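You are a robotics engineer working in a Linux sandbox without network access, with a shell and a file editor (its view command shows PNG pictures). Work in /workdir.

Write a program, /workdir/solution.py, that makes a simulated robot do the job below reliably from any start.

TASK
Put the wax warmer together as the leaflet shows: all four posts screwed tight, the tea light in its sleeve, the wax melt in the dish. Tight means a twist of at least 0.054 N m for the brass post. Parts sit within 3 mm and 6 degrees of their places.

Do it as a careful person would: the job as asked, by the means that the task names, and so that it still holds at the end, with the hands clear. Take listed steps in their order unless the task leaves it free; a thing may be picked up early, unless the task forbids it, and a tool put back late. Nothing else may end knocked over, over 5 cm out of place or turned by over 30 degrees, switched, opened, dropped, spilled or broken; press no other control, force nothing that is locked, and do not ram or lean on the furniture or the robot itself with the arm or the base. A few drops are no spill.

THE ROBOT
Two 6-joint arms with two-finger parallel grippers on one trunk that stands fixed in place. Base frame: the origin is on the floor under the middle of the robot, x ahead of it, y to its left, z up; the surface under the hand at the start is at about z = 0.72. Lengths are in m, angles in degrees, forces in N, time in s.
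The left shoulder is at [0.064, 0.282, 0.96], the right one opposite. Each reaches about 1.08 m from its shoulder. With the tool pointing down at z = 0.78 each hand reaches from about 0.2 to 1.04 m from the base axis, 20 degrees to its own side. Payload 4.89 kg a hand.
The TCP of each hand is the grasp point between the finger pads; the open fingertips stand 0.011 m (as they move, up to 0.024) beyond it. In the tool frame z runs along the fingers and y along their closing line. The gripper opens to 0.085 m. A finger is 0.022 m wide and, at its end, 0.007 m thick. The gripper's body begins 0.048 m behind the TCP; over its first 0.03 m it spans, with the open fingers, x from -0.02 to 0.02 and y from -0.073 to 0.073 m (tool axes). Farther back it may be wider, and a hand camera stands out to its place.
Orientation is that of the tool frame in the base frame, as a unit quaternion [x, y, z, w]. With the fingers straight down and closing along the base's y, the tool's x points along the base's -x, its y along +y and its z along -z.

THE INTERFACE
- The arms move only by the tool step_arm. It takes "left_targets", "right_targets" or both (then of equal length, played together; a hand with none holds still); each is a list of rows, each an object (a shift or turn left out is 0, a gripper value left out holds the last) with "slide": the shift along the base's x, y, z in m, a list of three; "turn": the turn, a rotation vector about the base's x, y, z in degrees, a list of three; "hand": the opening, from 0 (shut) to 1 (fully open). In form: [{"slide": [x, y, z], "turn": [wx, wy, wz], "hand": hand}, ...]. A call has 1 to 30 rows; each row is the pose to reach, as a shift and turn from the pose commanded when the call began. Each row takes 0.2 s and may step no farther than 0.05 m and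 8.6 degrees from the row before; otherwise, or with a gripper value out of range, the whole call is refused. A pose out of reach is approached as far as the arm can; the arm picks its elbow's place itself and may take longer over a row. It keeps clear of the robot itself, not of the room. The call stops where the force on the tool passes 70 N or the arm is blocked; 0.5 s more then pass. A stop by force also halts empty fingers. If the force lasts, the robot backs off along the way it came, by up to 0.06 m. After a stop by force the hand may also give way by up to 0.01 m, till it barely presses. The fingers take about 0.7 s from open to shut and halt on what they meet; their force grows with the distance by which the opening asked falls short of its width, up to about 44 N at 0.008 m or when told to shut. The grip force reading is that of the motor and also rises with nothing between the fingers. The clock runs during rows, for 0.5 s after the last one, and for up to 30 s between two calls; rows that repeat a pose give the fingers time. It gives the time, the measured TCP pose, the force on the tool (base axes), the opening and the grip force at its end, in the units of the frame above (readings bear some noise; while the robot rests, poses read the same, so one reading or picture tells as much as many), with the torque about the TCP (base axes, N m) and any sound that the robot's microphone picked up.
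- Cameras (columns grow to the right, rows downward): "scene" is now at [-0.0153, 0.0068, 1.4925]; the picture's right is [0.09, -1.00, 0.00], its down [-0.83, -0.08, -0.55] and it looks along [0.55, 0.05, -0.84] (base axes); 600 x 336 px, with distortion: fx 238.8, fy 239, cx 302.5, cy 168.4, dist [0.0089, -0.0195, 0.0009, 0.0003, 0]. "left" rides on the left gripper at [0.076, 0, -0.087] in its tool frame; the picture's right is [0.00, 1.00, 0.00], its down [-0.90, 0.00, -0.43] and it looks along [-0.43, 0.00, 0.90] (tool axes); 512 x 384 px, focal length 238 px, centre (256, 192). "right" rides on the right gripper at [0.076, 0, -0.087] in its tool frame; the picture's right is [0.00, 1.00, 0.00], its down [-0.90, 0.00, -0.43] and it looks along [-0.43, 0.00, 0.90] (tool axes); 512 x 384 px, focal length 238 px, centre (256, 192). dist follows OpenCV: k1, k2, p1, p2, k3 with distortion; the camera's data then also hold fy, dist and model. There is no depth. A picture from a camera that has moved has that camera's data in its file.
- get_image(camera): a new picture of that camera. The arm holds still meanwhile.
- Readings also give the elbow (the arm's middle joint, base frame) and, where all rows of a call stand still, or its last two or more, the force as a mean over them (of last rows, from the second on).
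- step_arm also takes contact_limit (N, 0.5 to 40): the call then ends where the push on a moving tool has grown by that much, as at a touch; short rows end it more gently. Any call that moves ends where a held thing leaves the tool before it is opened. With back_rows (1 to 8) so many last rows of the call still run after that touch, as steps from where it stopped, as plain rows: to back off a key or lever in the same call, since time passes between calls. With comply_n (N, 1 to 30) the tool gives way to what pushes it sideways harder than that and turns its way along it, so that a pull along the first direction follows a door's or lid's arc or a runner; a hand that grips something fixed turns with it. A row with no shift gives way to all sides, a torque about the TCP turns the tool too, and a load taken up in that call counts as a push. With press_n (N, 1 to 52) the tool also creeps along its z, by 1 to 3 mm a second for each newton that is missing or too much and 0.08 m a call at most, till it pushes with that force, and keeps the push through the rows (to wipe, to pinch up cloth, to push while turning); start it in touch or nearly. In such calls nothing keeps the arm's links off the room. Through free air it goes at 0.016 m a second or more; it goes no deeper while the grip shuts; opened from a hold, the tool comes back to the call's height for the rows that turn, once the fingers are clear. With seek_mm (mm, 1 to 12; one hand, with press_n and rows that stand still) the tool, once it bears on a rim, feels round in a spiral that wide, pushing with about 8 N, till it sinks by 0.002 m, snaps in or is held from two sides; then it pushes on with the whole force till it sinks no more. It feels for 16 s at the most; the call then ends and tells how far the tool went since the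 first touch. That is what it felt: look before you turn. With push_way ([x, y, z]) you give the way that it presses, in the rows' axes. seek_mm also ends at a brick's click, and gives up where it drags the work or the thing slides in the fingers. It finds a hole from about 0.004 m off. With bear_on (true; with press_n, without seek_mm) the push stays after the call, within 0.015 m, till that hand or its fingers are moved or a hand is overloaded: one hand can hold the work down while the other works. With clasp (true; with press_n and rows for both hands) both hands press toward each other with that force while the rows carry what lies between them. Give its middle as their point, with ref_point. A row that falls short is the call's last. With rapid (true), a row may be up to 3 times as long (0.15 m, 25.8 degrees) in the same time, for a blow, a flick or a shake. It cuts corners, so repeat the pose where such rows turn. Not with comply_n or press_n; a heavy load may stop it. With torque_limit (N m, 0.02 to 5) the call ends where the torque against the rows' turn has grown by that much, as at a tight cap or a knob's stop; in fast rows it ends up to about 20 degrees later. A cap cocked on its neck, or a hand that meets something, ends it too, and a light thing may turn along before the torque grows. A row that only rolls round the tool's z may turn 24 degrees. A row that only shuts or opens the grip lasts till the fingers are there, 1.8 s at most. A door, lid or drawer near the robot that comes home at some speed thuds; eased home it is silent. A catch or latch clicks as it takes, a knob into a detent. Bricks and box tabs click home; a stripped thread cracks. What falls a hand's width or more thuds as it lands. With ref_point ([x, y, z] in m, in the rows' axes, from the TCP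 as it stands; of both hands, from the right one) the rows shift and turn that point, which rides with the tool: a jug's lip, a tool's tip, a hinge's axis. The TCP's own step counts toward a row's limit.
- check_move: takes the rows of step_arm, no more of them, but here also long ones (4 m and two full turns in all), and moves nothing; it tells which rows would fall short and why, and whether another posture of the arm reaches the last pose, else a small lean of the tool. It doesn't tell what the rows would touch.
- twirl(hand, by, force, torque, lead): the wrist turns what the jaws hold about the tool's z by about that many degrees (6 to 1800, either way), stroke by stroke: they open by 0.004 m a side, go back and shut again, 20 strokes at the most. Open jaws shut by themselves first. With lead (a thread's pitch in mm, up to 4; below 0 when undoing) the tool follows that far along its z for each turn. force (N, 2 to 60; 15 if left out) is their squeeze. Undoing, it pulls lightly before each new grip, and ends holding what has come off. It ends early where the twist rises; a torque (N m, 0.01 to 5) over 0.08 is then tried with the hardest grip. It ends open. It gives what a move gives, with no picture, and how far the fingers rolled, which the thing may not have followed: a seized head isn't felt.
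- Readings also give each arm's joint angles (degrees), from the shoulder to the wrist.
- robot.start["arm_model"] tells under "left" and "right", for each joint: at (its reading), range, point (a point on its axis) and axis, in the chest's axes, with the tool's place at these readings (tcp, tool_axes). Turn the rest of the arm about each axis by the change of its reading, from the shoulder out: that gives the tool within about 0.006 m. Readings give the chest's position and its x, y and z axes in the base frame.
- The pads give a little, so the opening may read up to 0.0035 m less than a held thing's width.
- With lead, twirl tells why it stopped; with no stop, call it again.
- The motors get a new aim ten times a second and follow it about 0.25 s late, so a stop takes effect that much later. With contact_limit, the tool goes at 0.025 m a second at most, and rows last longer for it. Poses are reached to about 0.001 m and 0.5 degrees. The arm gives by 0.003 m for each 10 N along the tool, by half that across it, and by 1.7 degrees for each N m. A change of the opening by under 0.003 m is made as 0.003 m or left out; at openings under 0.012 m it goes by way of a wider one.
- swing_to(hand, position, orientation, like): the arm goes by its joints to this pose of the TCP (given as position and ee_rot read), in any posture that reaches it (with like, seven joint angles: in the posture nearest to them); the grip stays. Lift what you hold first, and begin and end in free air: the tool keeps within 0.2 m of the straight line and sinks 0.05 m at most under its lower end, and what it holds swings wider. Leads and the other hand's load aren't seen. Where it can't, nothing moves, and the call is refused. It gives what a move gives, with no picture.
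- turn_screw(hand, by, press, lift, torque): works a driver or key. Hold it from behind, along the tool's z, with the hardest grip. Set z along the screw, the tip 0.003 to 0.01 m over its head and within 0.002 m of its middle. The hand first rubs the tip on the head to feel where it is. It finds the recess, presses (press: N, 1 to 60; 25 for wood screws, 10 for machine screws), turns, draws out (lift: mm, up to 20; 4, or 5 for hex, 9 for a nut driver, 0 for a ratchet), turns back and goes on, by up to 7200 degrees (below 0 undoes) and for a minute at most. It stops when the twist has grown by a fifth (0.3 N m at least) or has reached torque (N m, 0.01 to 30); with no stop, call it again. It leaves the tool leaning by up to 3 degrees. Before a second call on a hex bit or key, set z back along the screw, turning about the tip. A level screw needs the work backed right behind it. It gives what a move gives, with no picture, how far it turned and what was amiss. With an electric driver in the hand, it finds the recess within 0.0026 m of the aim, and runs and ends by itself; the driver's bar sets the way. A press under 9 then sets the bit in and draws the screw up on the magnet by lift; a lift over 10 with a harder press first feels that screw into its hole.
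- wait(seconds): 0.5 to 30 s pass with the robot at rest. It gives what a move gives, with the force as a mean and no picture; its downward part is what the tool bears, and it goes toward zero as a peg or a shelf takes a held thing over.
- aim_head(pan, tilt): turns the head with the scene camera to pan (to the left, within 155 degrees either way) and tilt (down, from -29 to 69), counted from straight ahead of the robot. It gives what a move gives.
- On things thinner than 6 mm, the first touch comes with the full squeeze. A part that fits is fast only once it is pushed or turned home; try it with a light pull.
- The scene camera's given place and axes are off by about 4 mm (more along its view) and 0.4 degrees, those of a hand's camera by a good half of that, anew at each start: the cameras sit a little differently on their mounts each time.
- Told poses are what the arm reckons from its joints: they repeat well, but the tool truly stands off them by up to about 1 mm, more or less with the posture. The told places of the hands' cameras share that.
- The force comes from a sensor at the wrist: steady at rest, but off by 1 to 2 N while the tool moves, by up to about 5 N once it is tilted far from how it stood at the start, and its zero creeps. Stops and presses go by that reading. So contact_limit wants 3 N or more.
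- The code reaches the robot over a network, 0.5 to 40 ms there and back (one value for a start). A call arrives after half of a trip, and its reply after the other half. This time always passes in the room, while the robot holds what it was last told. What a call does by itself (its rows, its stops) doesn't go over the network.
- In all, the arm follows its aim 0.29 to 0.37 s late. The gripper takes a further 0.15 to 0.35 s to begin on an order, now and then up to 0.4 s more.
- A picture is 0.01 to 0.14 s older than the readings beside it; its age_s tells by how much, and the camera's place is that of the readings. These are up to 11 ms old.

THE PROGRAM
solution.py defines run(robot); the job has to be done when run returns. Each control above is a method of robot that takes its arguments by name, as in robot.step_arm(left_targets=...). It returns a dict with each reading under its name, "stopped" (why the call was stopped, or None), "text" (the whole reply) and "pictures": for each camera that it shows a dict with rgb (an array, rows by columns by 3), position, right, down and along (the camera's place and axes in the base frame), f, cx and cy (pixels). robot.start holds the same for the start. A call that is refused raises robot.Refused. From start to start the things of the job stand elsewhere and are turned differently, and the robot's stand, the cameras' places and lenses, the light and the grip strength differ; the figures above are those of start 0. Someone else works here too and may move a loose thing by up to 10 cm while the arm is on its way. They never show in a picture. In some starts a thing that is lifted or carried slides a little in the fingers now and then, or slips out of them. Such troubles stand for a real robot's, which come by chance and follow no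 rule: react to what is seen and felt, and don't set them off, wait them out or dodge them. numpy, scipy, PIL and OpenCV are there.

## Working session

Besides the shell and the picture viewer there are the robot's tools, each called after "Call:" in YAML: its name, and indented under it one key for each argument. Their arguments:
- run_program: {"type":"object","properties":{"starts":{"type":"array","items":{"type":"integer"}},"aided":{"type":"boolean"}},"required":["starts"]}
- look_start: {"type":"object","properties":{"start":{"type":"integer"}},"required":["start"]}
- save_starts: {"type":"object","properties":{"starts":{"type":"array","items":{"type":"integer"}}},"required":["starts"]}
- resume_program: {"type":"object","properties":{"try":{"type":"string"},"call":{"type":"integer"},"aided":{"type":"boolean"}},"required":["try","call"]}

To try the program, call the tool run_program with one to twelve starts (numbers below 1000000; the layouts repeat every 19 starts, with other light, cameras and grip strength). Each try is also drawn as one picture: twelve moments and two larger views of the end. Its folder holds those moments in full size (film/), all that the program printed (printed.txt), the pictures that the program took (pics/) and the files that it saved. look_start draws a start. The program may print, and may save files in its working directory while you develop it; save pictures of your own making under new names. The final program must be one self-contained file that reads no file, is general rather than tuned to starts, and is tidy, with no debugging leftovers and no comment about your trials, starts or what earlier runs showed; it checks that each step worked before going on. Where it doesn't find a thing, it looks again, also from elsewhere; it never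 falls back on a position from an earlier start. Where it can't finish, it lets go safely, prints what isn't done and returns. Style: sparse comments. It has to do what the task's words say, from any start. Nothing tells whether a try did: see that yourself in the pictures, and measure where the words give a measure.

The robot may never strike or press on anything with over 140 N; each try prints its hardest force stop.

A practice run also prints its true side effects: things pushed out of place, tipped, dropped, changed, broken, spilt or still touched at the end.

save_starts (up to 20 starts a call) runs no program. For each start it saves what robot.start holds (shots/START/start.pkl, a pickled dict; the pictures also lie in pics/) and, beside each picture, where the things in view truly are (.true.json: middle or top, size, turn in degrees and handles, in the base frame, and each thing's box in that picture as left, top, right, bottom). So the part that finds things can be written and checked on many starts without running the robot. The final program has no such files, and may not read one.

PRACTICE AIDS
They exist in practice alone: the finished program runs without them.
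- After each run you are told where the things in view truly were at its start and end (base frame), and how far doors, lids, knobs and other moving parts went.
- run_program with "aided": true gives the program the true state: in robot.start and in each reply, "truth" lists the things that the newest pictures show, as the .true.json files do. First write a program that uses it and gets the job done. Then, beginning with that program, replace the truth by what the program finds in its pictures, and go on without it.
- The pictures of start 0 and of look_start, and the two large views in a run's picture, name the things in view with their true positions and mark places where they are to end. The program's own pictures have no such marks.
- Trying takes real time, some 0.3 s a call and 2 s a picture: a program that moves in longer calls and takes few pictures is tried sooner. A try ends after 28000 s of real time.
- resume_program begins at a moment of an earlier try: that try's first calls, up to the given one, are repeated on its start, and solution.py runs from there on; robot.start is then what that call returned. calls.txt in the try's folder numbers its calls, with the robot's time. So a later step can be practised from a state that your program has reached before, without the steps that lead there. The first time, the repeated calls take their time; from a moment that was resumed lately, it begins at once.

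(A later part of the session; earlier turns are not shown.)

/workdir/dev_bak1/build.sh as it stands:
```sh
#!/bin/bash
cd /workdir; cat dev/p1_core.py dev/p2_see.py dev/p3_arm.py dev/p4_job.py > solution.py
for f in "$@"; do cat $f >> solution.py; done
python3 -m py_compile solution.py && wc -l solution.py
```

```bash
cd /workdir && ls && wc -l dev/p*.py && cat dev/build.sh && cat dev/p1_core.py
```

```text
__pycache__
dev
dev_bak1
dev_bak2
pics
runs
shots
solution.py
start0
tab.py
  156 dev/p1_core.py
  257 dev/p2_see.py
  208 dev/p3_arm.py
  198 dev/p4_bench.py
  555 dev/p5_job.py
   10 dev/pk.py
 1384 total
#!/bin/bash
cd /workdir; cat dev/p1_core.py dev/p2_see.py dev/p3_arm.py dev/p4_bench.py dev/p5_job.py > solution.py
for f in "$@"; do cat $f >> solution.py; done
python3 -m py_compile solution.py && wc -l solution.py
"""Assembles the wax warmer: posts, tea light, sleeve, top ring, dish, wax melt."""
from collections import namedtuple
from copy import copy
from dataclasses import dataclass, replace
from itertools import chain, product

import cv2
import numpy as np
from scipy import ndimage
from scipy.optimize import least_squares
from scipy.spatial.transform import Rotation

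UP = np.array([0.0, 0.0, 1.0])
DOWN = np.diag([-1.0, 1.0, -1.0])
QUARTER = np.pi / 2
rad = np.radians


class Trouble(Exception):
    """A step did not work out."""


class NoWay(Trouble):
    """The arm cannot get there, and has not moved."""


def turn(vector):
    return Rotation.from_rotvec(vector).as_matrix()


def spin(angle):
    return turn([0.0, 0.0, angle])


def aim(heading, pitch=0.0):
    """Tool axes: fingers down, camera looking along heading, fingertips swung that way by pitch."""
    return spin(heading) @ turn([0.0, -pitch, 0.0]) @ DOWN


def way(angle):
    return np.stack([np.cos(angle), np.sin(angle), np.zeros_like(angle)], -1)


def bearing(vector):
    return np.arctan2(vector[..., 1], vector[..., 0])


def wrap(angle, period=2 * np.pi):
    return (angle + period / 2) % period - period / 2


def unit(vector):
    return vector / np.maximum(np.linalg.norm(vector, axis=-1, keepdims=True), 1e-12)


def gap(a, b):
    return float(np.hypot(*(np.asarray(a)[:2] - np.asarray(b)[:2])))


def circle(radius, z, count=12):
    return radius * way(np.arange(count) * 2 * np.pi / count) + z * UP


def lattice(xs, ys, zs):
    return np.stack(np.meshgrid(xs, ys, zs, indexing='ij'), -1).reshape(-1, 3).astype(float)


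def ticks(half, step):
    return np.arange(-int(half / step), int(half / step) + 1) * step


def spins(half, step):
    """Rotation vectors about the vertical, up to so many degrees either way."""
    return rad(lattice(0, 0, ticks(half, step)))


def tipped(heading, lean):
    """Axes whose z leans from the vertical toward the heading."""
    return spin(heading) @ turn([0.0, lean, 0.0])


# ---------------------------------------------------------------- the kit (m)

BENCH = 0.72
BASE_RADIUS, BASE_TOP, COLLAR_TOP = 0.0517, 0.020, 0.026
HOLES = circle(0.040, BASE_TOP, 4)
POST_RADIUS, POST_LENGTH, STUD, SHOULDER, STUD_DROP = 0.006, 0.091, 0.008, 0.081, 0.0045
SLOTS, RACK_TOP = lattice(0, [-0.072, -0.024, 0.024, 0.072], 0.004), 0.028
SHEET = turn([0.0, rad(27), 0.0])
TIGHT = 0.054

# Colours as log(red / green), log(blue / green) and log brightness against the bench, and their spreads.
CLAY = (0.47, -0.31, 0.0), (0.11, 0.11, 9.0)
WOOD = (0.20, -0.32, 0.0), (0.07, 0.12, 9.0)
AMBER = (0.24, -0.33, 0.0), (0.10, 0.15, 9.0)
BRASS = (0.24, -0.62, 0.0), (0.08, 0.26, 9.0)
PURPLE = (0.20, 0.33, 0.0), (0.09, 0.13, 9.0)
WHITE = (0.025, -0.03, 0.42), (0.05, 0.05, 0.17)
CREAM = (0.03, -0.055, 0.20), (0.025, 0.028, 0.17)

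# shape: cylinders (x, y, radius, bottom, top), the flat ones being mere circles.
# face: points that show the colour; around: points that do not.
Model = namedtuple('Model', 'shape colour face around')


def post_shape(x, y, foot, hidden=STUD):
    return [(x, y, 0.0058, foot + hidden, foot + SHOULDER), (x, y, 0.003, foot + SHOULDER, foot + 0.087)]


def sheet_spots(grow):
    """Points on (or, grown, around) the three large clay-coloured pictures of the leaflet."""
    spots = [(-0.1, 0.048, 0.027, 0.027), (0.15, 0.213, 0.036, 0.019), (0.1, 0.068, 0.016, 0.003),
             (0.1, 0.023, 0.016, 0.002)]
    dial = circle(1.0, 0.0)
    return np.vstack([np.c_[dial[:, 2], y + (a + grow) * dial[:, 0], z + (b + grow) * dial[:, 1]]
                      for y, z, a, b in spots]) @ SHEET.T


MODELS = {
    'base': Model([(0, 0, BASE_RADIUS, 0, BASE_TOP), (0, 0, 0.0225, BASE_TOP, COLLAR_TOP),
                   (0, 0, 0.0205, COLLAR_TOP, COLLAR_TOP)], CLAY,
                  np.vstack([circle(0.045, BASE_TOP), circle(0.008, BASE_TOP)]), circle(0.068, 0.01, 16)),
    'post': Model(post_shape(0, 0, 0) + [(0, 0, 0.0023, 0.0005, STUD), (0, 0, 0.0015, 0.087, POST_LENGTH)], BRASS,
                  lattice(0, 0, np.linspace(0.012, 0.078, 12)), lattice(0, [-0.014, 0.014], np.linspace(0, 0.09, 7))),
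    'tea light': Model([(0, 0, 0.019, 0, 0.0157)], WHITE,
                       np.vstack([circle(0.007, 0.016, 6), circle(0.014, 0.016)]), circle(0.028, 0.016, 16)),
    'sleeve': Model([(0, 0, 0.027, 0, 0.046), (0, 0, 0.024, 0.046, 0.046)], AMBER,
                    np.vstack([circle(0.022, 0.038), circle(0.022, 0.02)]), circle(0.05, 0.023, 16)),
    'top ring': Model([(0, 0, BASE_RADIUS, 0, 0.015), (0, 0, 0.0235, 0.015, 0.015)]
                      + [(x, y, 0.0035, 0.015, 0.015) for x, y, _ in HOLES], CLAY,
                      np.vstack([circle(0.031, 0.015), circle(0.046, 0.015)]),
                      np.vstack([circle(0.066, 0.008), circle(0.005, 0.008)])),
    'dish': Model([(0, 0, 0.029, 0.008, 0.024), (0, 0, 0.0255, 0.024, 0.024)], CREAM,
                  np.vstack([circle(0.01, 0.018, 6), circle(0.026, 0.022, 16)]), circle(0.042, 0.016, 16)),
    'wax melt': Model([(0, 0, 0.0153, 0, 0.02)], PURPLE,
                      np.vstack([circle(0.004, 0.01, 4), circle(0.01, 0.01, 8)]), circle(0.03, 0.01, 16)),
    'rack': Model([], WOOD, lattice([-0.011, 0.0], [-0.088, -0.048, -0.036, 0.0, 0.036, 0.048, 0.088], 0.022),
                  np.vstack([lattice([-0.04, 0.04], np.linspace(-0.09, 0.09, 5), 0.0),
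                             lattice([-0.02, -0.01, 0.0], [-0.116, -0.108, 0.125], 0.018)])),
    'leaflet': Model([], CLAY, sheet_spots(0.0), sheet_spots(0.014)),
}

# grip: width between the pads; tips: height of the fingertips on the part; seat: height of its foot when fitted;
# rim: how much higher it rests when it misses its seat.
Part = namedtuple('Part', 'radius height grip tips seat rim')
PARTS = {
    'post': Part(POST_RADIUS, POST_LENGTH, 0.012, 0.054, BASE_TOP - STUD_DROP, STUD_DROP),
    'tea light': Part(0.019, 0.016, 0.038, 0.0072, 0.020, 0.006),
    'sleeve': Part(0.027, 0.046, 0.054, 0.024, 0.020, 0.006),
    'top ring': Part(0.052, 0.015, 0.031, 0.002, 0.092, 0.010),
    'dish': Part(0.029, 0.024, 0.058, 0.010, 0.099, 0.008),
    'wax melt': Part(0.016, 0.020, 0.032, 0.011, 0.113, 0.010),
}

# thing: the part, turned to suit; position and axes: the tool's in that part's frame; width: the opening to go in with.
Grasp = namedtuple('Grasp', 'thing position axes width room')
```

```bash
cd /workdir && cat dev/p2_see.py
```

```text
# ---------------------------------------------------------------- seeing

@dataclass
class Thing:
    model: Model
    position: np.ndarray
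    axes: np.ndarray
    support: float = 0.0

    @property
    def yaw(self):
        return float(bearing(self.axes[:, 0]))

    @property
    def upright(self):
        return self.axes[2, 2] > 0.9

    @property
    def middle(self):
        return self.at(self.model.face.mean(0))

    def at(self, local):
        return self.position + np.asarray(local, float) @ self.axes.T

    def moved(self, change):
        """Shifted by the first three numbers and turned about its middle by the last three."""
        twist = turn(change[3:])
        return Thing(self.model, self.middle + change[:3] - twist @ (self.middle - self.position), twist @ self.axes)


def camera_pose(picture):
    axes = np.array([picture[key] for key in ('right', 'down', 'along')], float).T
    return np.array(picture['position'], float), Rotation.from_matrix(axes).as_matrix()


class View:
    """One picture; blockers are spheres (x, y, z, radius) that stand in its way."""
    EDGE = 0.025

    def __init__(self, picture, pose=None, blockers=()):
        self.position, self.axes = pose or camera_pose(picture)
        self.focal = np.array([picture['f'], picture.get('fy', picture['f'])], float)
        self.centre = np.array([picture['cx'], picture['cy']], float) - 0.5
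        self.dist = np.array(picture.get('dist', np.zeros(5)), float)
        rgb = cv2.GaussianBlur(np.asarray(picture['rgb'], np.float32)[..., :3], (0, 0), 0.6) + 6
        self.clear = np.zeros(rgb.shape[:2], np.float32)
        self.clear[4:-4, 4:-4] = 1
        for sphere in blockers:
            self.hide(sphere[:3] + circle(sphere[3], 0.0) @ self.axes.T)

        opponent = rgb @ np.array([[0.33, 1.2, 0.6], [0.34, -1.2, 0.6], [0.33, 0, -1.2]], np.float32)
        level = cv2.GaussianBlur(opponent[..., 0], (0, 0), 5)[..., None] + 15
        self.slopes = [cv2.Scharr(opponent, -1, *order, scale=1 / 32) / level for order in ((1, 0), (0, 1))]
        grain = ((self.slopes[0] + 1j * self.slopes[1]) ** 2).sum(-1)
        grain /= np.abs(grain) + self.EDGE ** 2
        self.grain = np.dstack([grain.real, grain.imag]).astype(np.float32)

        self.tint = np.log(rgb) @ np.array([[1, 0, 1 / 3], [-1, -1, 1 / 3], [0, 1, 1 / 3]], np.float32)
        bench = self.read(self.tint, self.project(lattice(np.arange(0.3, 0.8, 0.01), np.arange(-0.4, 0.4, 0.01), BENCH)))
        grey = bench[(np.hypot(bench[:, 0], bench[:, 1]) < 0.2) & (bench[:, 2] > 4.2)]
        if len(grey):
            self.tint -= np.median(grey, axis=0)

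    def hide(self, corners):
        corners = corners[(corners - self.position) @ self.axes[:, 2] > 0.005]
        if len(corners) > 2:
            cv2.fillConvexPoly(self.clear, cv2.convexHull(self.project(corners).round().astype(np.int32)), 0)

    def project(self, points):
        local = (points - self.position) @ self.axes
        flat = local[..., :2] / np.maximum(local[..., 2:], 1e-3)
        k1, k2, p1, p2, k3 = self.dist
        x, y, r2 = flat[..., 0], flat[..., 1], np.minimum((flat ** 2).sum(-1), 2.5)
        bent = flat * (1 + r2 * (k1 + r2 * (k2 + r2 * k3)))[..., None]
        bent += np.stack([2 * p1 * x * y + p2 * (r2 + 2 * x * x), p1 * (r2 + 2 * y * y) + 2 * p2 * x * y], -1)
        return np.clip(bent * self.focal + self.centre, -1e4, 1e4)

    @staticmethod
    def read(image, pixels):
        grid = np.ascontiguousarray(pixels.reshape(len(pixels), -1, 2), np.float32)
        return cv2.remap(image, grid, None, cv2.INTER_LINEAR).reshape(pixels.shape[:-1] + image.shape[2:])

    def likeness(self, model, positions, axes):
        """How well the colours suit the model at each position, from 0 to 1."""
        if len(positions) > 20000:
            return np.concatenate([self.likeness(model, some, axes) for some in np.array_split(positions, 2)])
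        pixels = [self.project(positions[:, None] + points @ axes.T) for points in (model.face, model.around)]
        tints, seen = ([self.read(image, each) for each in pixels] for image in (self.tint, self.clear))
        ground = np.median(np.where(seen[1][..., None] > 0, tints[1], 0), axis=1, keepdims=True)
        colour, spread = model.colour
        colour = colour + np.clip(ground, [-0.04, -0.04, -1], [0.04, 0.04, 1])
        face, around = ((np.exp(-0.5 * (((tint - colour) / spread) ** 2).sum(-1)) * mask).sum(1)
                        / np.maximum(mask.sum(1), 0.7 * mask.shape[1]) for tint, mask in zip(tints, seen))
        return face * (1 - around) ** 2

    def votes(self, colour, points):
        """Whether each point shows the colour (1), does not (-9) or is out of sight (0)."""
        match = ndimage.binary_closing((((self.tint - colour[0]) / colour[1]) ** 2).sum(-1) < 1.9, iterations=2)
        return self.read(np.where(match, 1, -9).astype(np.float32) * self.clear, self.project(points))

    def outline(self, thing, cover=()):
        """The thing's visible edges: points, their pixels and their normals in the picture."""
        eye = (self.position - thing.position) @ thing.axes
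        step = 2.2 * np.linalg.norm(eye) / self.focal[0]
        points, tangents = [], []
        for x, y, radius, bottom, top in thing.model.shape:
            angles = np.linspace(0, 2 * np.pi, max(12, int(np.sqrt(radius * 0.012) * 2 * np.pi / step)), endpoint=False)
            for z in {bottom, top}:
                points.append(radius * way(angles) + [x, y, z])
                tangents.append(way(angles + np.pi / 2))
            heights = np.arange(bottom + step, top - step / 2, 1.5 * step)
            toward = eye - [x, y, 0]
            half = np.arccos(min(1.0, radius / max(np.hypot(*toward[:2]), 1e-6)))
            for side in (-half, half):
                points.append(radius * way(bearing(toward) + side) + [x, y, 0] + heights[:, None] * UP)
                tangents.append(np.tile(UP, (len(heights), 1)))
        points, tangents = thing.at(np.vstack(points)), np.vstack(tangents) @ thing.axes.T
        keep = self.read(self.clear, self.project(points)) > 0.5
        for other in (thing, *cover):
            keep &= ~self.behind(other, points)
        points, tangents = points[keep], tangents[keep]
        pixels = self.project(points)
        along = unit(self.project(points + 1e-4 * tangents) - pixels)
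        return points, pixels, along[:, ::-1] * [1, -1]

    def behind(self, thing, points):
        local = (points - thing.position) @ thing.axes
        rays = (self.position - thing.position) @ thing.axes - local
        rays[:, 2] += 1e-9
        hidden = np.zeros(len(points), bool)
        for x, y, radius, bottom, top in thing.model.shape:
            if top > bottom:
                ends = np.sort((np.array([bottom + 1e-4, top - 1e-4]) - local[:, 2:]) / rays[:, 2:], axis=1)
                first, last, out = np.maximum(ends[:, 0], 0), np.minimum(ends[:, 1], 1), local[:, :2] - [x, y]
                nearest = np.clip(-(out * rays[:, :2]).sum(1) / ((rays[:, :2] ** 2).sum(1) + 1e-12), first, last)
                hidden |= (first < last) & (np.hypot(*(out + nearest[:, None] * rays[:, :2]).T) < 0.985 * radius)
        return hidden

    def edges(self, pixels, normals, reach):
        """For each sample: how far along its normal the picture's edge lies, and how clear that is."""
        offsets = np.arange(-reach - 0.5, reach + 0.6, 0.5)
        grid = pixels[:, None] + offsets[:, None] * normals[:, None]
        slope = sum(self.read(self.slopes[k], grid) * normals[:, None, k:k + 1] for k in (0, 1))
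        profile = np.linalg.norm(slope, axis=-1)
        before, peak, after = profile[:, :-2], profile[:, 1:-1], profile[:, 2:]
        clear = np.where((peak >= before) & (peak > after), peak ** 2 / (peak ** 2 + self.EDGE ** 2), 0)
        best = np.arange(len(pixels)), np.argmax(clear * np.exp(-(offsets[1:-1] / reach) ** 2), axis=1)
        shift = 0.25 * (after - before)[best] / np.maximum((2 * peak - before - after)[best], 1e-6)
        return offsets[1:-1][best[1]] + np.clip(shift, -0.25, 0.25), clear[best]

    def agreement(self, thing, shifts, cover):
        """How well the picture's edges run along the thing's, for each shift of it."""
        points, _, normals = self.outline(thing, cover)
        if len(points) < 12:
            return np.zeros(len(shifts))
        double = np.c_[normals[:, 0] ** 2 - normals[:, 1] ** 2, 2 * normals[:, 0] * normals[:, 1]]
        return (self.read(self.grain, self.project(points + shifts[:, None])) * double).sum(-1).mean(1)

    def pulls(self, thing, reach, cover):
        """For each edge sample: its miss in pixels, its clearness, and its rate with each way that the thing can move."""
        points, pixels, normals = self.outline(thing, cover)
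        if not len(points):
            return np.zeros((0, 8))
        local = (points - thing.position) @ thing.axes
        rates = [((self.project(thing.moved(1e-4 * nudge).at(local)) - pixels) * normals).sum(1) / 1e-4
                 for nudge in np.eye(6)]
        return np.stack([*self.edges(pixels, normals, reach), *rates], 1)


def spot(views, model, places, attitudes=None, count=4):
    """The likeliest poses by colour, well apart; an attitude is a set of axes with the height of the middle."""
    middle = model.face.mean(0)
    attitudes = attitudes or [(np.eye(3), middle[2])]
    starts = [places + height * UP - axes @ middle for axes, height in attitudes]
    scores = np.array([np.mean([view.likeness(model, start, axes) for view in views], axis=0)
                       for start, (axes, _) in zip(starts, attitudes)])
    found = []
    while len(found) < count and scores.max() > 0.1:
        k, n = np.unravel_index(scores.argmax(), scores.shape)
        found.append(Thing(model, starts[k][n], attitudes[k][0], float(scores[k, n])))
        scores[:, np.linalg.norm(places - places[n], axis=1) < 0.04] = 0
    return found


def scan(views, thing, reach, turns=spins(0, 1), cover=(), rise=0.0):
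    """The thing at that turn and shift, within reach sideways and rise upward, at which its edges agree best."""
    step = max(0.0008, 1.2 * np.linalg.norm(views[0].position - thing.position) / views[0].focal[0])
    shifts = lattice(ticks(reach, step), ticks(reach, step), ticks(rise, 2 * step))
    scores = np.array([sum(view.agreement(thing.moved([0, 0, 0, *twist]), shifts, cover) for view in views)
                       for twist in turns])
    k, n = np.unravel_index(scores.argmax(), scores.shape)
    return thing.moved([*shifts[n], *turns[k]])


def fit(views, thing, rise=0.0003, tilt=0.0001, cover=()):
    """Draws the thing onto the pictures' edges; rise and tilt say how far its height and its lean are in doubt."""
    change, prior = np.zeros(6), 1 / np.square([0.01, 0.01, rise, tilt, tilt, 0.2])
    fitted = thing.moved(change)
    for reach, soft in ((2.5, 1.5), (2.0, 1.0), (1.5, 0.6), (1.5, 0.5), (1.5, 0.5)):
        pulls = np.vstack([view.pulls(fitted, reach, cover) for view in views])
        if len(pulls) < 12:
            return fitted
        misses, clear, rates = pulls[:, 0], pulls[:, 1], pulls[:, 2:]
        weighted = rates.T * clear / (1 + (misses / soft) ** 2)
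        change += np.linalg.solve(weighted @ rates + np.diag(prior), weighted @ misses - prior * change)
        fitted = thing.moved(change)
    fitted.support = float(np.mean(clear * (np.abs(misses) < 0.8)))
    return fitted


def shows_colour(views, thing):
    """Whether any picture shows the thing's hue where it is taken to be, in light or shade."""
    colour, spread = thing.model.colour
    plain = thing.model._replace(colour=(colour, (1.3 * spread[0], 1.3 * spread[1], 9.0)), around=thing.model.around + 9)
    return max(view.likeness(plain, thing.position[None], thing.axes)[0] for view in views) > 0.2


def carve_posts(views, xs, ys, zs):
    """Likely poses of a post in any attitude: the big lumps of this grid that look like brass from all sides."""
    grid = lattice(xs, ys, zs).reshape(len(xs), -1, 3)
    solid = sum(view.votes(BRASS, grid) for view in views) > 1.5
    labels = ndimage.label(solid.reshape(len(xs), len(ys), len(zs)))[0].reshape(solid.shape)
    found = []
    for label in np.argsort(-np.bincount(labels.ravel())[1:])[:3] + 1:
        lump = grid[labels == label]
        if len(lump) * (xs[1] - xs[0]) ** 3 > 1e-6:
            along = np.linalg.svd(lump - lump.mean(0), full_matrices=False)[2][0]
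            found.append(Thing(MODELS['post'], lump.mean(0) - POST_LENGTH / 2 * along,
                               tipped(bearing(along), np.arccos(along[2]))))
    return found


def right_way_round(views, post, cover):
    """The post or its reverse; the threaded stud is the darker end."""
    ends = post.at([lattice(0, [-0.0008, 0.0008], [z - 0.001, z + 0.001]) for z in (STUD - 0.004, SHOULDER + 0.004)])
    stud, pin = np.mean([view.read(view.tint, view.project(ends))[..., 2].mean(1) for view in views], axis=0)
    reverse = fit(views, post.moved([0, 0, 0, *np.pi * post.axes[:, 1]]), cover=cover)
    post = fit(views, post, cover=cover)
    return post if pin - stud + 3 * (post.support - reverse.support) + post.axes[2, 2] ** 5 > 0 else reverse


def calibrate(sightings):
    """The hand camera's offset on its mount, from fits of one resting thing; also the thing's place and the misfit."""
    def misfit(unknown):
        errors = list(unknown[:6] / ([0.003] * 3 + [rad(0.3)] * 3))
        for view, thing in sightings:
            twist = view.axes @ turn(unknown[3:6]) @ view.axes.T
            place = view.position + view.axes @ unknown[:3] + twist @ (thing.position - view.position)
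            yaw = bearing(twist @ thing.axes[:, 0])
            errors += [*(place - unknown[6:9]) / 0.0004, wrap(yaw - unknown[9], np.pi / 2) / rad(0.15)]
        return errors

    first = sightings[0][1]
    result = least_squares(misfit, np.r_[np.zeros(6), first.position, first.yaw], x_scale=0.001)
    return result.x[:6], Thing(first.model, result.x[6:9], spin(result.x[9])), np.abs(result.fun).max()
```

```bash
cd /workdir && cat dev/p3_arm.py
```

```text
# ---------------------------------------------------------------- moving

class Obstacles:
    """Boxes (middle, axes, half sizes) and upright cylinders (x, y, radius, top) over the bench."""

    def __init__(self, floor, boxes=(), cylinders=()):
        self.floor, self.boxes, self.cylinders = floor, list(boxes), list(cylinders)

    def distance(self, points):
        nearest = np.ones(points.shape[:-1])
        for middle, axes, half in self.boxes:
            out = np.abs((points - middle) @ axes) - half
            nearest = np.minimum(nearest, np.linalg.norm(np.maximum(out, 0), axis=-1) + np.minimum(out.max(-1), 0))
        for x, y, radius, top in self.cylinders:
            side, over = np.hypot(points[..., 0] - x, points[..., 1] - y) - radius, points[..., 2] - top
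            outside = np.hypot(np.maximum(side, 0), np.maximum(over, 0))
            nearest = np.minimum(nearest, outside + np.minimum(np.maximum(side, over), 0))
        return nearest


def tip_reach(width):
    """How far the fingertips stand beyond the TCP at this opening."""
    return np.sqrt(0.057 ** 2 - (width / 2 - 0.005) ** 2) - 0.033


def hand_spheres(width):
    """Spheres (x, y, z, radius) in the tool frame; the first twelve are the fingers."""
    tip, half = tip_reach(width), width / 2
    pairs = [(x, s) for x in (-1, 1) for s in (-1, 1)]
    spheres = [(0.007 * x, s * (half + 0.004), tip - 0.004, 0.0045) for x, s in pairs]
    spheres += [(0.005 * x, s * (half + 0.007), tip - back, 0.008) for x, s in pairs for back in (0.015, 0.029)]
    knee, hip = np.array([half + 0.024, tip - 0.049]), np.array([0.053 + 0.1 * width, -0.064 - 0.25 * width])
    for y, z in (knee, (knee + hip) / 2, hip, (half + 0.004, tip - 0.048)):
        spheres += [(0.009 * x, s * y, z, 0.012) for x, s in pairs]
    spheres += [(0, y, -0.073, 0.025) for y in (-0.02, 0.02)]
    spheres += [(0, 0, z, 0.041) for z in (-0.118, -0.15, -0.18, -0.21)] + [(0, 0, -0.255, 0.052)]
    spheres += [(x, y, -0.098, 0.018) for x in (0.087, -0.042) for y in (-0.012, 0.012)] + [(0.056, 0, -0.113, 0.012)]
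    return np.array(spheres)


class Arm:
    UPPER, FORE, ASIDE, WRIST, TOOL = 0.425, 0.392, 0.134, 0.1, 0.242

    def __init__(self, robot, name):
        self.robot, self.name, self.state = robot, name, robot.start
        self.side = 1 if name == 'right' else -1
        self.root = np.array([0.06, -0.42 * self.side, 0.96])
        self.load = np.zeros((0, 4))

    def call(self, control, **arguments):
        self.state = getattr(self.robot, control)(**arguments)
        return self.state

    def rows(self, rows, **options):
        return self.call('step_arm', **{self.name + '_targets': rows}, **options)

    def reading(self, name):
        return self.state[f'{self.name}_{name}']

    @property
    def position(self):
        return np.array(self.reading('position'), float)

    @property
    def axes(self):
        return Rotation.from_quat(self.reading('ee_rot')).as_matrix()

    @property
    def width(self):
        return self.reading('gripper_width')

    def posture(self, positions, axes):
        """For each pose: reach to spare, swing and roll angles, and points along the arm."""
        tool = axes[:, :, 2]
        wrist = positions - self.TOOL * tool
        out = wrist - self.root
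        span = np.maximum(np.hypot(out[:, 0], out[:, 1]), self.ASIDE + 1e-6)
        swing = bearing(out) - self.side * np.arcsin(self.ASIDE / span)
        ahead, left = way(swing), way(swing + np.pi / 2)
        link = unit(np.cross(tool, left))
        bend = wrist - self.WRIST * link
        far, high = ((bend - self.root) * ahead).sum(1), bend[:, 2] - self.root[2]
        stretch = np.hypot(far, high)
        lift = np.arctan2(high, far) + np.arccos(
            np.clip((self.UPPER ** 2 + stretch ** 2 - self.FORE ** 2) / (2 * self.UPPER * stretch), -1, 1))
        elbow = self.root + self.UPPER * (np.cos(lift)[:, None] * ahead + np.sin(lift)[:, None] * UP)
        roll = np.arctan2((np.cross(-axes[:, :, 0], link) * tool).sum(1), (-axes[:, :, 0] * link).sum(1))
        spare = np.minimum(self.UPPER + self.FORE - 0.006 - stretch, np.minimum(span - 0.2, stretch - 0.2))
        spare = np.minimum(spare, (rad(168) - np.abs(roll)) * 0.1)
        end = bend - self.side * self.ASIDE * left
        points = [elbow + (end - elbow) * t for t in np.linspace(0, 1, 9)]
        points += [end + (bend - end) * t for t in (-0.1, 0.5, 1.0)] + [bend - 0.02 * link, (bend + wrist) / 2]
        return spare, swing, roll, np.stack(points, 1)

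    def clearance(self, obstacles, positions, axes, width, load=None):
        """Free space round arm, hand and load at each pose; -1 where the pose is out of reach."""
        positions, axes = np.reshape(positions, (-1, 3)), np.reshape(axes, (-1, 3, 3))
        spare, _, _, links = self.posture(positions, axes)
        hand = hand_spheres(width)
        spheres = np.vstack([hand, self.load if load is None else load])
        points = np.concatenate([positions[:, None] + np.einsum('nij,mj->nmi', axes, spheres[:, :3]), links], 1)
        radii = np.concatenate([spheres[:, 3], np.full(links.shape[1], 0.052)])
        may_go_low = np.zeros(len(radii))
        may_go_low[:12] = may_go_low[len(hand):len(spheres)] = 0.03
        free = np.minimum(obstacles.distance(points), points[..., 2] - obstacles.floor + may_go_low) - radii
        return np.where(spare > 0, free.min(1), -1.0)

    def unfold(self, position, axes):
        """A pose as position, lean and heading, the heading counted so that the wrist stays within its turn."""
        tool = axes[:, 2]
        lean = unit(np.cross(-UP, tool)) * np.arccos(np.clip(-tool[2], -1, 1))
        _, swing, roll, _ = self.posture(position[None], axes[None])
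        near = swing[0] + roll[0]
        return np.r_[position, lean[:2], near + wrap(bearing(-(turn(-lean) @ axes)[:, 0]) - near)]

    @staticmethod
    def between(start, end, step, angle):
        change = end - start
        swing = np.hypot(change[3], change[4]) + abs(change[5]) / (1 if np.abs(change[:5]).max() > 0.004 else 2)
        count = int(max(1, np.ceil(np.linalg.norm(change[:3]) / step), np.ceil(swing / angle)))
        path = start + change * np.linspace(0, 1, count + 1)[:, None]
        zero = np.zeros(len(path))
        return path[:, :3], turn(np.c_[path[:, 3:5], zero]) @ turn(np.c_[zero, zero, path[:, 5]]) @ DOWN

    def route(self, obstacles, position, axes, width, margin=0.015):
        """Waypoints of a free path; near its ends it may be as tight as they are."""
        start, goal = self.unfold(self.position, self.axes), self.unfold(position, axes)
        ends = self.clearance(obstacles, [self.position, position], [self.axes, axes], width)
        if ends[1] < -0.5:
            raise NoWay('a place is out of reach')

        def free(a, b):
            positions, frames = self.between(a, b, 0.012, rad(6))
            need = margin
            for end, room in zip((start, goal), ends):
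                need = np.minimum(need, room - 0.002 + 0.2 * np.linalg.norm(positions - end[:3], axis=1))
            return (self.clearance(obstacles, positions, frames, width) >= np.maximum(need, -0.5))[1:].all()

        random = np.random.default_rng(0)
        options = [[]]
        for rise in (0.02, 0.05, 0.09):
            high = max(start[2], goal[2]) + rise
            options.append([np.r_[end[:2], high, end[3:]] for end in (start, goal)])
        for spread in np.linspace(0.3, 2.0, 400):
            shares = np.sort(random.uniform(size=random.integers(1, 4)))
            jitter = spread * random.normal(size=(len(shares), 6)) * [0.06, 0.06, 0.04, 0.2, 0.2, 0.4]
            jitter[:, 2] = np.abs(jitter[:, 2])
            options.append(list(start + shares[:, None] * (goal - start) + jitter))
        for vias in options:
            stops = [start, *vias, goal]
            if all(free(a, b) for a, b in zip(stops, stops[1:])):
                return stops
        raise NoWay('there is no free path')

    def follow(self, stops, step=0.03, hand=None, **options):
        """Runs through the waypoints; gives the reason of a stop, if any."""
        legs = [self.between(a, b, step, rad(8)) for a, b in zip(stops, stops[1:])]
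        poses = [pose for positions, frames in legs for pose in zip(positions[1:], frames[1:])]
        poses += [poses[-1]] * 2
        origin, frame = legs[0][0][0], legs[0][1][0]
        while poses:
            rows = []
            while poses and len(rows) < 30:
                twist = Rotation.from_matrix(poses[0][1] @ frame.T).as_rotvec(degrees=True)
                if np.linalg.norm(twist) > 160:
                    break
                last = poses.pop(0)
                rows.append({'slide': (last[0] - origin).tolist(), 'turn': twist.tolist()})
            if hand is not None:
                rows[0]['hand'] = min(1.0, hand / 0.085)
            origin, frame = last
            if self.rows(rows, **options)['stopped']:
                return self.state['stopped']
        return None

    def line(self, position, axes=None, **options):
        axes = self.axes if axes is None else axes
        return self.follow([self.unfold(self.position, self.axes), self.unfold(position, axes)], **options)

    def travel(self, obstacles, position, axes, hand=None):
        stops = self.route(obstacles, position, axes, max(self.width, hand or 0))
        if self.follow(stops, step=0.025 if len(self.load) else 0.04, hand=hand):
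            raise Trouble(self.state['stopped'])

    def settle(self, position, axes):
        for _ in range(3):
            off = Rotation.from_matrix(axes @ self.axes.T).magnitude()
            if np.linalg.norm(position - self.position) < 0.00035 and off < rad(0.3):
                break
            self.line(position, axes, step=0.01)

    def touch(self, position, axes=None, step=0.0015, force=4):
        """Creeps toward the position; tells whether something was met."""
        return bool(self.line(position, axes, step=step, contact_limit=force))

    def stir(self):
        """Bears down lightly while going round in a tiny circle, so that a part on the edge of its seat slips in."""
        path = 0.0013 * way(np.arange(14) * np.pi / 4) * np.minimum(1, np.arange(1, 15) / 4)[:, None]
        self.rows([{'slide': shift} for shift in path.tolist() + [[0, 0, 0]] * 3], press_n=3.5, push_way=[0, 0, -1])

    def open(self, width):
        self.rows([{'hand': min(1.0, width / 0.085)}])

    def close(self):
        self.rows([{'hand': 0.0}])
        return self.width
```

```bash
cd /workdir && cat dev/p4_bench.py
```

```text
# ---------------------------------------------------------------- the bench

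# The fixed surroundings, as boxes (middle, half sizes) from the rack, which is screwed to the bench.
SURROUNDINGS = [((0.0, 0.0, 0.0), (0.016, 0.096, RACK_TOP)),
                ((0.0, 0.462, 0.28), (0.23, 0.3, 1.0)),
                ((-0.28, 0.457, -0.17), (0.06, 0.3, 0.5)),
                ((0.35, 0.0, 0.28), (0.1, 2.0, 1.0)),
                ((0.016, -0.72, 0.0), (0.06, 0.1, 0.08)),
                ((-0.17, -0.74, 0.0), (0.085, 0.1, 0.045)),
                ((-0.215, -0.6, 0.0), (0.026, 0.036, 0.033))]
BENCH_TOP = (-0.315, 0.2), (-0.66, 0.13)
SCREWED_IN = BASE_TOP - STUD


class Bench:
    """What is known of the room and of the state of the work."""

    def __init__(self):
        self.floor = BENCH
        self.rack = self.leaflet = self.base = None
        self.stock = list(range(len(SLOTS)))  # the rack's slots that hold a post
        self.posts = {}  # for each filled hole, the height of the post's foot
        self.fitted = []
        self.loose = {}
        self.astray = {}  # where each part was last that may now lie anyhow
        self.letdowns = []  # places where a part only seemed to be

    def places(self, step, inset=0.0):
        xs, ys = (np.arange(low + inset, high - inset, step) for low, high in BENCH_TOP)
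        return lattice(self.rack.position[0] + xs, self.rack.position[1] + ys, self.floor)

    def filled_rack(self, *more):
        shape = [(x, y, 0.0063, RACK_TOP, RACK_TOP) for x, y, _ in SLOTS]
        for slot in (*self.stock, *more):
            shape += post_shape(*SLOTS[slot], hidden=RACK_TOP - SLOTS[slot, 2])
        return replace(self.rack, model=MODELS['rack']._replace(shape=shape))

    def warmer(self):
        """The base with all that has been put on it."""
        model = MODELS['top ring' if 'top ring' in self.fitted else 'base']
        lift = PARTS['top ring'].seat * ('top ring' in self.fitted) * UP
        shape = list(MODELS['base'].shape)
        for hole, (x, y, z) in enumerate(HOLES):
            if hole in self.posts:
                shape += post_shape(x, y, self.posts[hole])
            else:
                shape += [(x, y, radius, z + 0.0002, z + 0.0002) for radius in (0.0025, 0.005)]
        for name in self.fitted:
            seat = PARTS[name].seat
            shape += [(x, y, radius, bottom + seat, top + seat) for x, y, radius, bottom, top in MODELS[name].shape]
        return replace(self.base, model=Model(shape, CLAY, circle(0.045, 0.018, 16) + lift, model.around[:12] + lift))

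    def seat(self, name, hole=None):
        place = HOLES[hole] * [1, 1, 0] if name == 'post' else np.zeros(3)
        return Thing(MODELS[name], self.base.at(place + PARTS[name].seat * UP), self.base.axes)

    def obstacles(self, skip=None):
        boxes, cylinders = [], []
        if self.rack:
            boxes += [(self.rack.position + middle, np.eye(3), np.array(half)) for middle, half in SURROUNDINGS]
            cylinders += [(*self.rack.at(SLOTS[slot])[:2], POST_RADIUS, self.floor + SLOTS[slot, 2] + POST_LENGTH)
                          for slot in self.stock]
        if self.leaflet:
            boxes.append((self.leaflet.at(SHEET @ [0.02, 0, 0.144]), self.leaflet.axes @ SHEET, np.array([0.02, 0.21, 0.144])))
        for name, thing in self.loose.items():
            if name != skip:
                part = PARTS[name]
                half = np.array([part.radius, part.radius, part.height / 2])
                if thing.upright:
                    cylinders.append((*thing.position[:2], part.radius, thing.position[2] + part.height))
                else:
                    boxes.append((thing.at(half * UP), thing.axes, half))
        if self.base:
            cylinders += [(*self.base.at(HOLES[hole])[:2], POST_RADIUS, self.floor + foot + POST_LENGTH)
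                          for hole, foot in self.posts.items()]
            if skip != 'base':
                cylinders.append((*self.base.position[:2], BASE_RADIUS, self.floor + BASE_TOP))
                cylinders += [(*self.base.position[:2], PARTS[name].radius, self.floor + PARTS[name].seat + PARTS[name].height)
                              for name in self.fitted]
        return Obstacles(self.floor, boxes, cylinders)

    def mask(self, view, things):
        """The picture without the leaflet, the rack and these things, which could be taken for a loose part."""
        view = copy(view)
        view.clear = view.clear.copy()
        view.hide(self.leaflet.at(lattice(0, [-0.21, 0.21], [0.02, 0.3]) @ SHEET.T))
        view.hide(self.rack.at(lattice([-0.018, 0.018], [-0.1, 0.1], [0, RACK_TOP])))
        for thing in (self.filled_rack(), *things):
            for x, y, radius, bottom, top in thing.model.shape:
                view.hide(thing.at(np.vstack([circle(radius + 0.002, z) for z in (bottom, top + 0.003)]) + [x, y, 0]))
        return view

    def lookalikes(self, name):
        """The known things that have nearly the colour of this part."""
        if name != 'post':
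            return [thing for other, thing in self.loose.items() if other != name] + [self.warmer()] * (name in ('sleeve', 'top ring'))
        shape = [piece for hole, foot in self.posts.items() for piece in post_shape(*HOLES[hole, :2], foot)]
        posts = replace(self.base, model=MODELS['post']._replace(shape=shape))
        return [posts] + [thing for other, thing in self.loose.items() if other == 'sleeve']

    def guesses(self, name, view):
        """Where the thing may stand upright on the bench, the likeliest place first."""
        found = []
        for guess in spot([view], MODELS[name], self.places(0.004), count=3):
            thing = fit([view], scan([view], guess, 0.012, spins(45 * (name in ('base', 'top ring')), 9)))
            thing.support *= guess.support * 0.4 ** sum(gap(place, thing.position) < 0.02 for place in self.letdowns)
            if all(other == name or gap(known.position, thing.position) > 0.025 or known.support < thing.support
                   for other, known in self.loose.items()):
                found.append(thing)
        return sorted(found, key=lambda thing: -thing.support)

    def survey(self, view):
        """Notes where the loose parts stand; gives the names of those that the picture shows."""
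        view, seen = self.mask(view, [self.warmer()] if self.base else []), []
        for name in reversed(PARTS):
            if name != 'post' and name not in self.fitted and name not in self.astray:
                for guess in self.guesses(name, view)[:1]:
                    if guess.support > 0.2:
                        self.loose[name] = guess
                        seen.append(name)
        return seen

    def rests(self, name):
        """The attitudes in which the part can rest on the bench, each with the height of its middle."""
        middle = MODELS[name].face.mean(0)[2]
        headings = [] if name in ('top ring', 'dish') else rad(np.arange(0, 180 if name == 'post' else 360, 15.0))
        return [(np.eye(3), middle)] + [(tipped(heading, QUARTER), PARTS[name].radius) for heading in headings]

    def cover(self):
        """All that stands for good and may hide a part."""
        block = [(0, y, 0.016, 0, RACK_TOP) for y in ticks(0.081, 0.016)]
        return [self.warmer(), self.filled_rack(), replace(self.rack, model=MODELS['rack']._replace(shape=block))]

    def in_seat(self, name, views):
        """The part as the pictures show it in its seat; None if they do not bear that out."""
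        seat, warmer = self.seat(name), self.warmer()
        thing = fit(views, scan(views, seat, 0.002, cover=[warmer]), 0.002, 0.05, [warmer])
        tinted = name != 'wax melt' or shows_colour(views, thing)
        return thing if tinted and thing.support > 0.45 else None

    def make_out(self, name, views, place):
        """The part's pose, however it lies about this place, from pictures taken all round it."""
        model, cover = MODELS[name], self.cover()
        masked = [self.mask(view, self.lookalikes(name)) for view in views]
        if name == 'post':
            guesses = carve_posts(masked, *(centre + ticks(half, 0.002) for centre, half in
                                            zip((*place[:2], self.floor + 0.045), (0.12, 0.12, 0.065))))
            guesses += [Thing(model, self.rack.at(SLOTS[slot]), np.eye(3)) for slot in range(len(SLOTS))
                        if slot not in self.stock and gap(place, self.rack.at(SLOTS[slot])) < 0.06]
        else:
            level = lattice(place[0] + ticks(0.08, 0.005), place[1] + ticks(0.08, 0.005), self.floor)
            raised = np.vstack([level + height * UP for height in np.arange(0, PARTS[name].seat + 0.02, 0.007)])
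            raised = raised[self.obstacles(name).distance(raised + model.face.mean(0)) > -0.003]
            guesses = spot(masked, model, raised, count=2)
            for blot in spot(masked, model, level, self.rests(name), 1):
                rests = [Thing(model, np.r_[blot.middle[:2], self.floor + height] - axes @ model.face.mean(0), axes)
                         for axes, height in self.rests(name)]
                guesses.append(max((fit(views, scan(views, rest, 0.015, cover=cover), cover=cover) for rest in rests),
                                   key=lambda thing: thing.support))
            if gap(place, self.base.position) < 0.08:
                guesses.append(self.seat(name))
        leans = rad(lattice(ticks(2, 1), ticks(2, 1), 0)) * (4 if name == 'post' else 10)
        fits = []
        for guess in guesses:
            thing = scan(views, guess, 0.01, leans @ guess.axes.T, cover, rise=0.008)
            if name == 'top ring':
                thing = scan(views, thing, 0.002, spins(45, 3) @ thing.axes.T, cover)
            fits.append(fit(views, thing, 0.005, 0.2, cover))
            for level in self.levelled(name, fits[-1]):
                fits.append(fit(views, scan(views, level, 0.006, spins(4, 2), cover), cover=cover))
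                fits[-1].support += 0.06
        found = max((thing for thing in fits if self.may_lie(name, thing) and shows_colour(views, thing)),
                    key=lambda thing: thing.support, default=None)
        if found and name == 'post':
            found = right_way_round(views, found, cover)
        return found

    def may_lie(self, name, thing):
        """Whether the part could have come to rest like this."""
        part = PARTS[name]
        ends = thing.at([[0, 0, 0], [0, 0, part.height]])
        bottom = ends[:, 2].min() - part.radius * np.hypot(*thing.axes[:2, 2]) - self.floor
        highest = max(RACK_TOP, part.seat + part.rim) if gap(thing.middle, self.base.position) < 0.06 else RACK_TOP
        on_bench = all(low < offset < high for offset, (low, high) in zip(thing.middle - self.rack.position, BENCH_TOP))
        return on_bench and -0.01 < bottom < highest + 0.005

    def levelled(self, name, thing):
        """The poses close to this one in which the part would rest squarely on the bench or in its seat."""
        part, along = PARTS[name], thing.axes[:, 2]
        rests = [(UP * np.sign(along[2]), height + part.height / 2) for height in (0.0, part.seat)]
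        rests.append((unit(along * [1, 1, 0]), part.radius))
        for direction, height in rests:
            centre = thing.at(part.height / 2 * UP)
            if direction @ along > 0.96 and abs(centre[2] - self.floor - height) < 0.006:
                axes = turn(unit(np.cross(along, direction)) * np.arccos(min(1.0, direction @ along))) @ thing.axes
                yield Thing(thing.model, np.r_[centre[:2], self.floor + height] - part.height / 2 * direction, axes)
```

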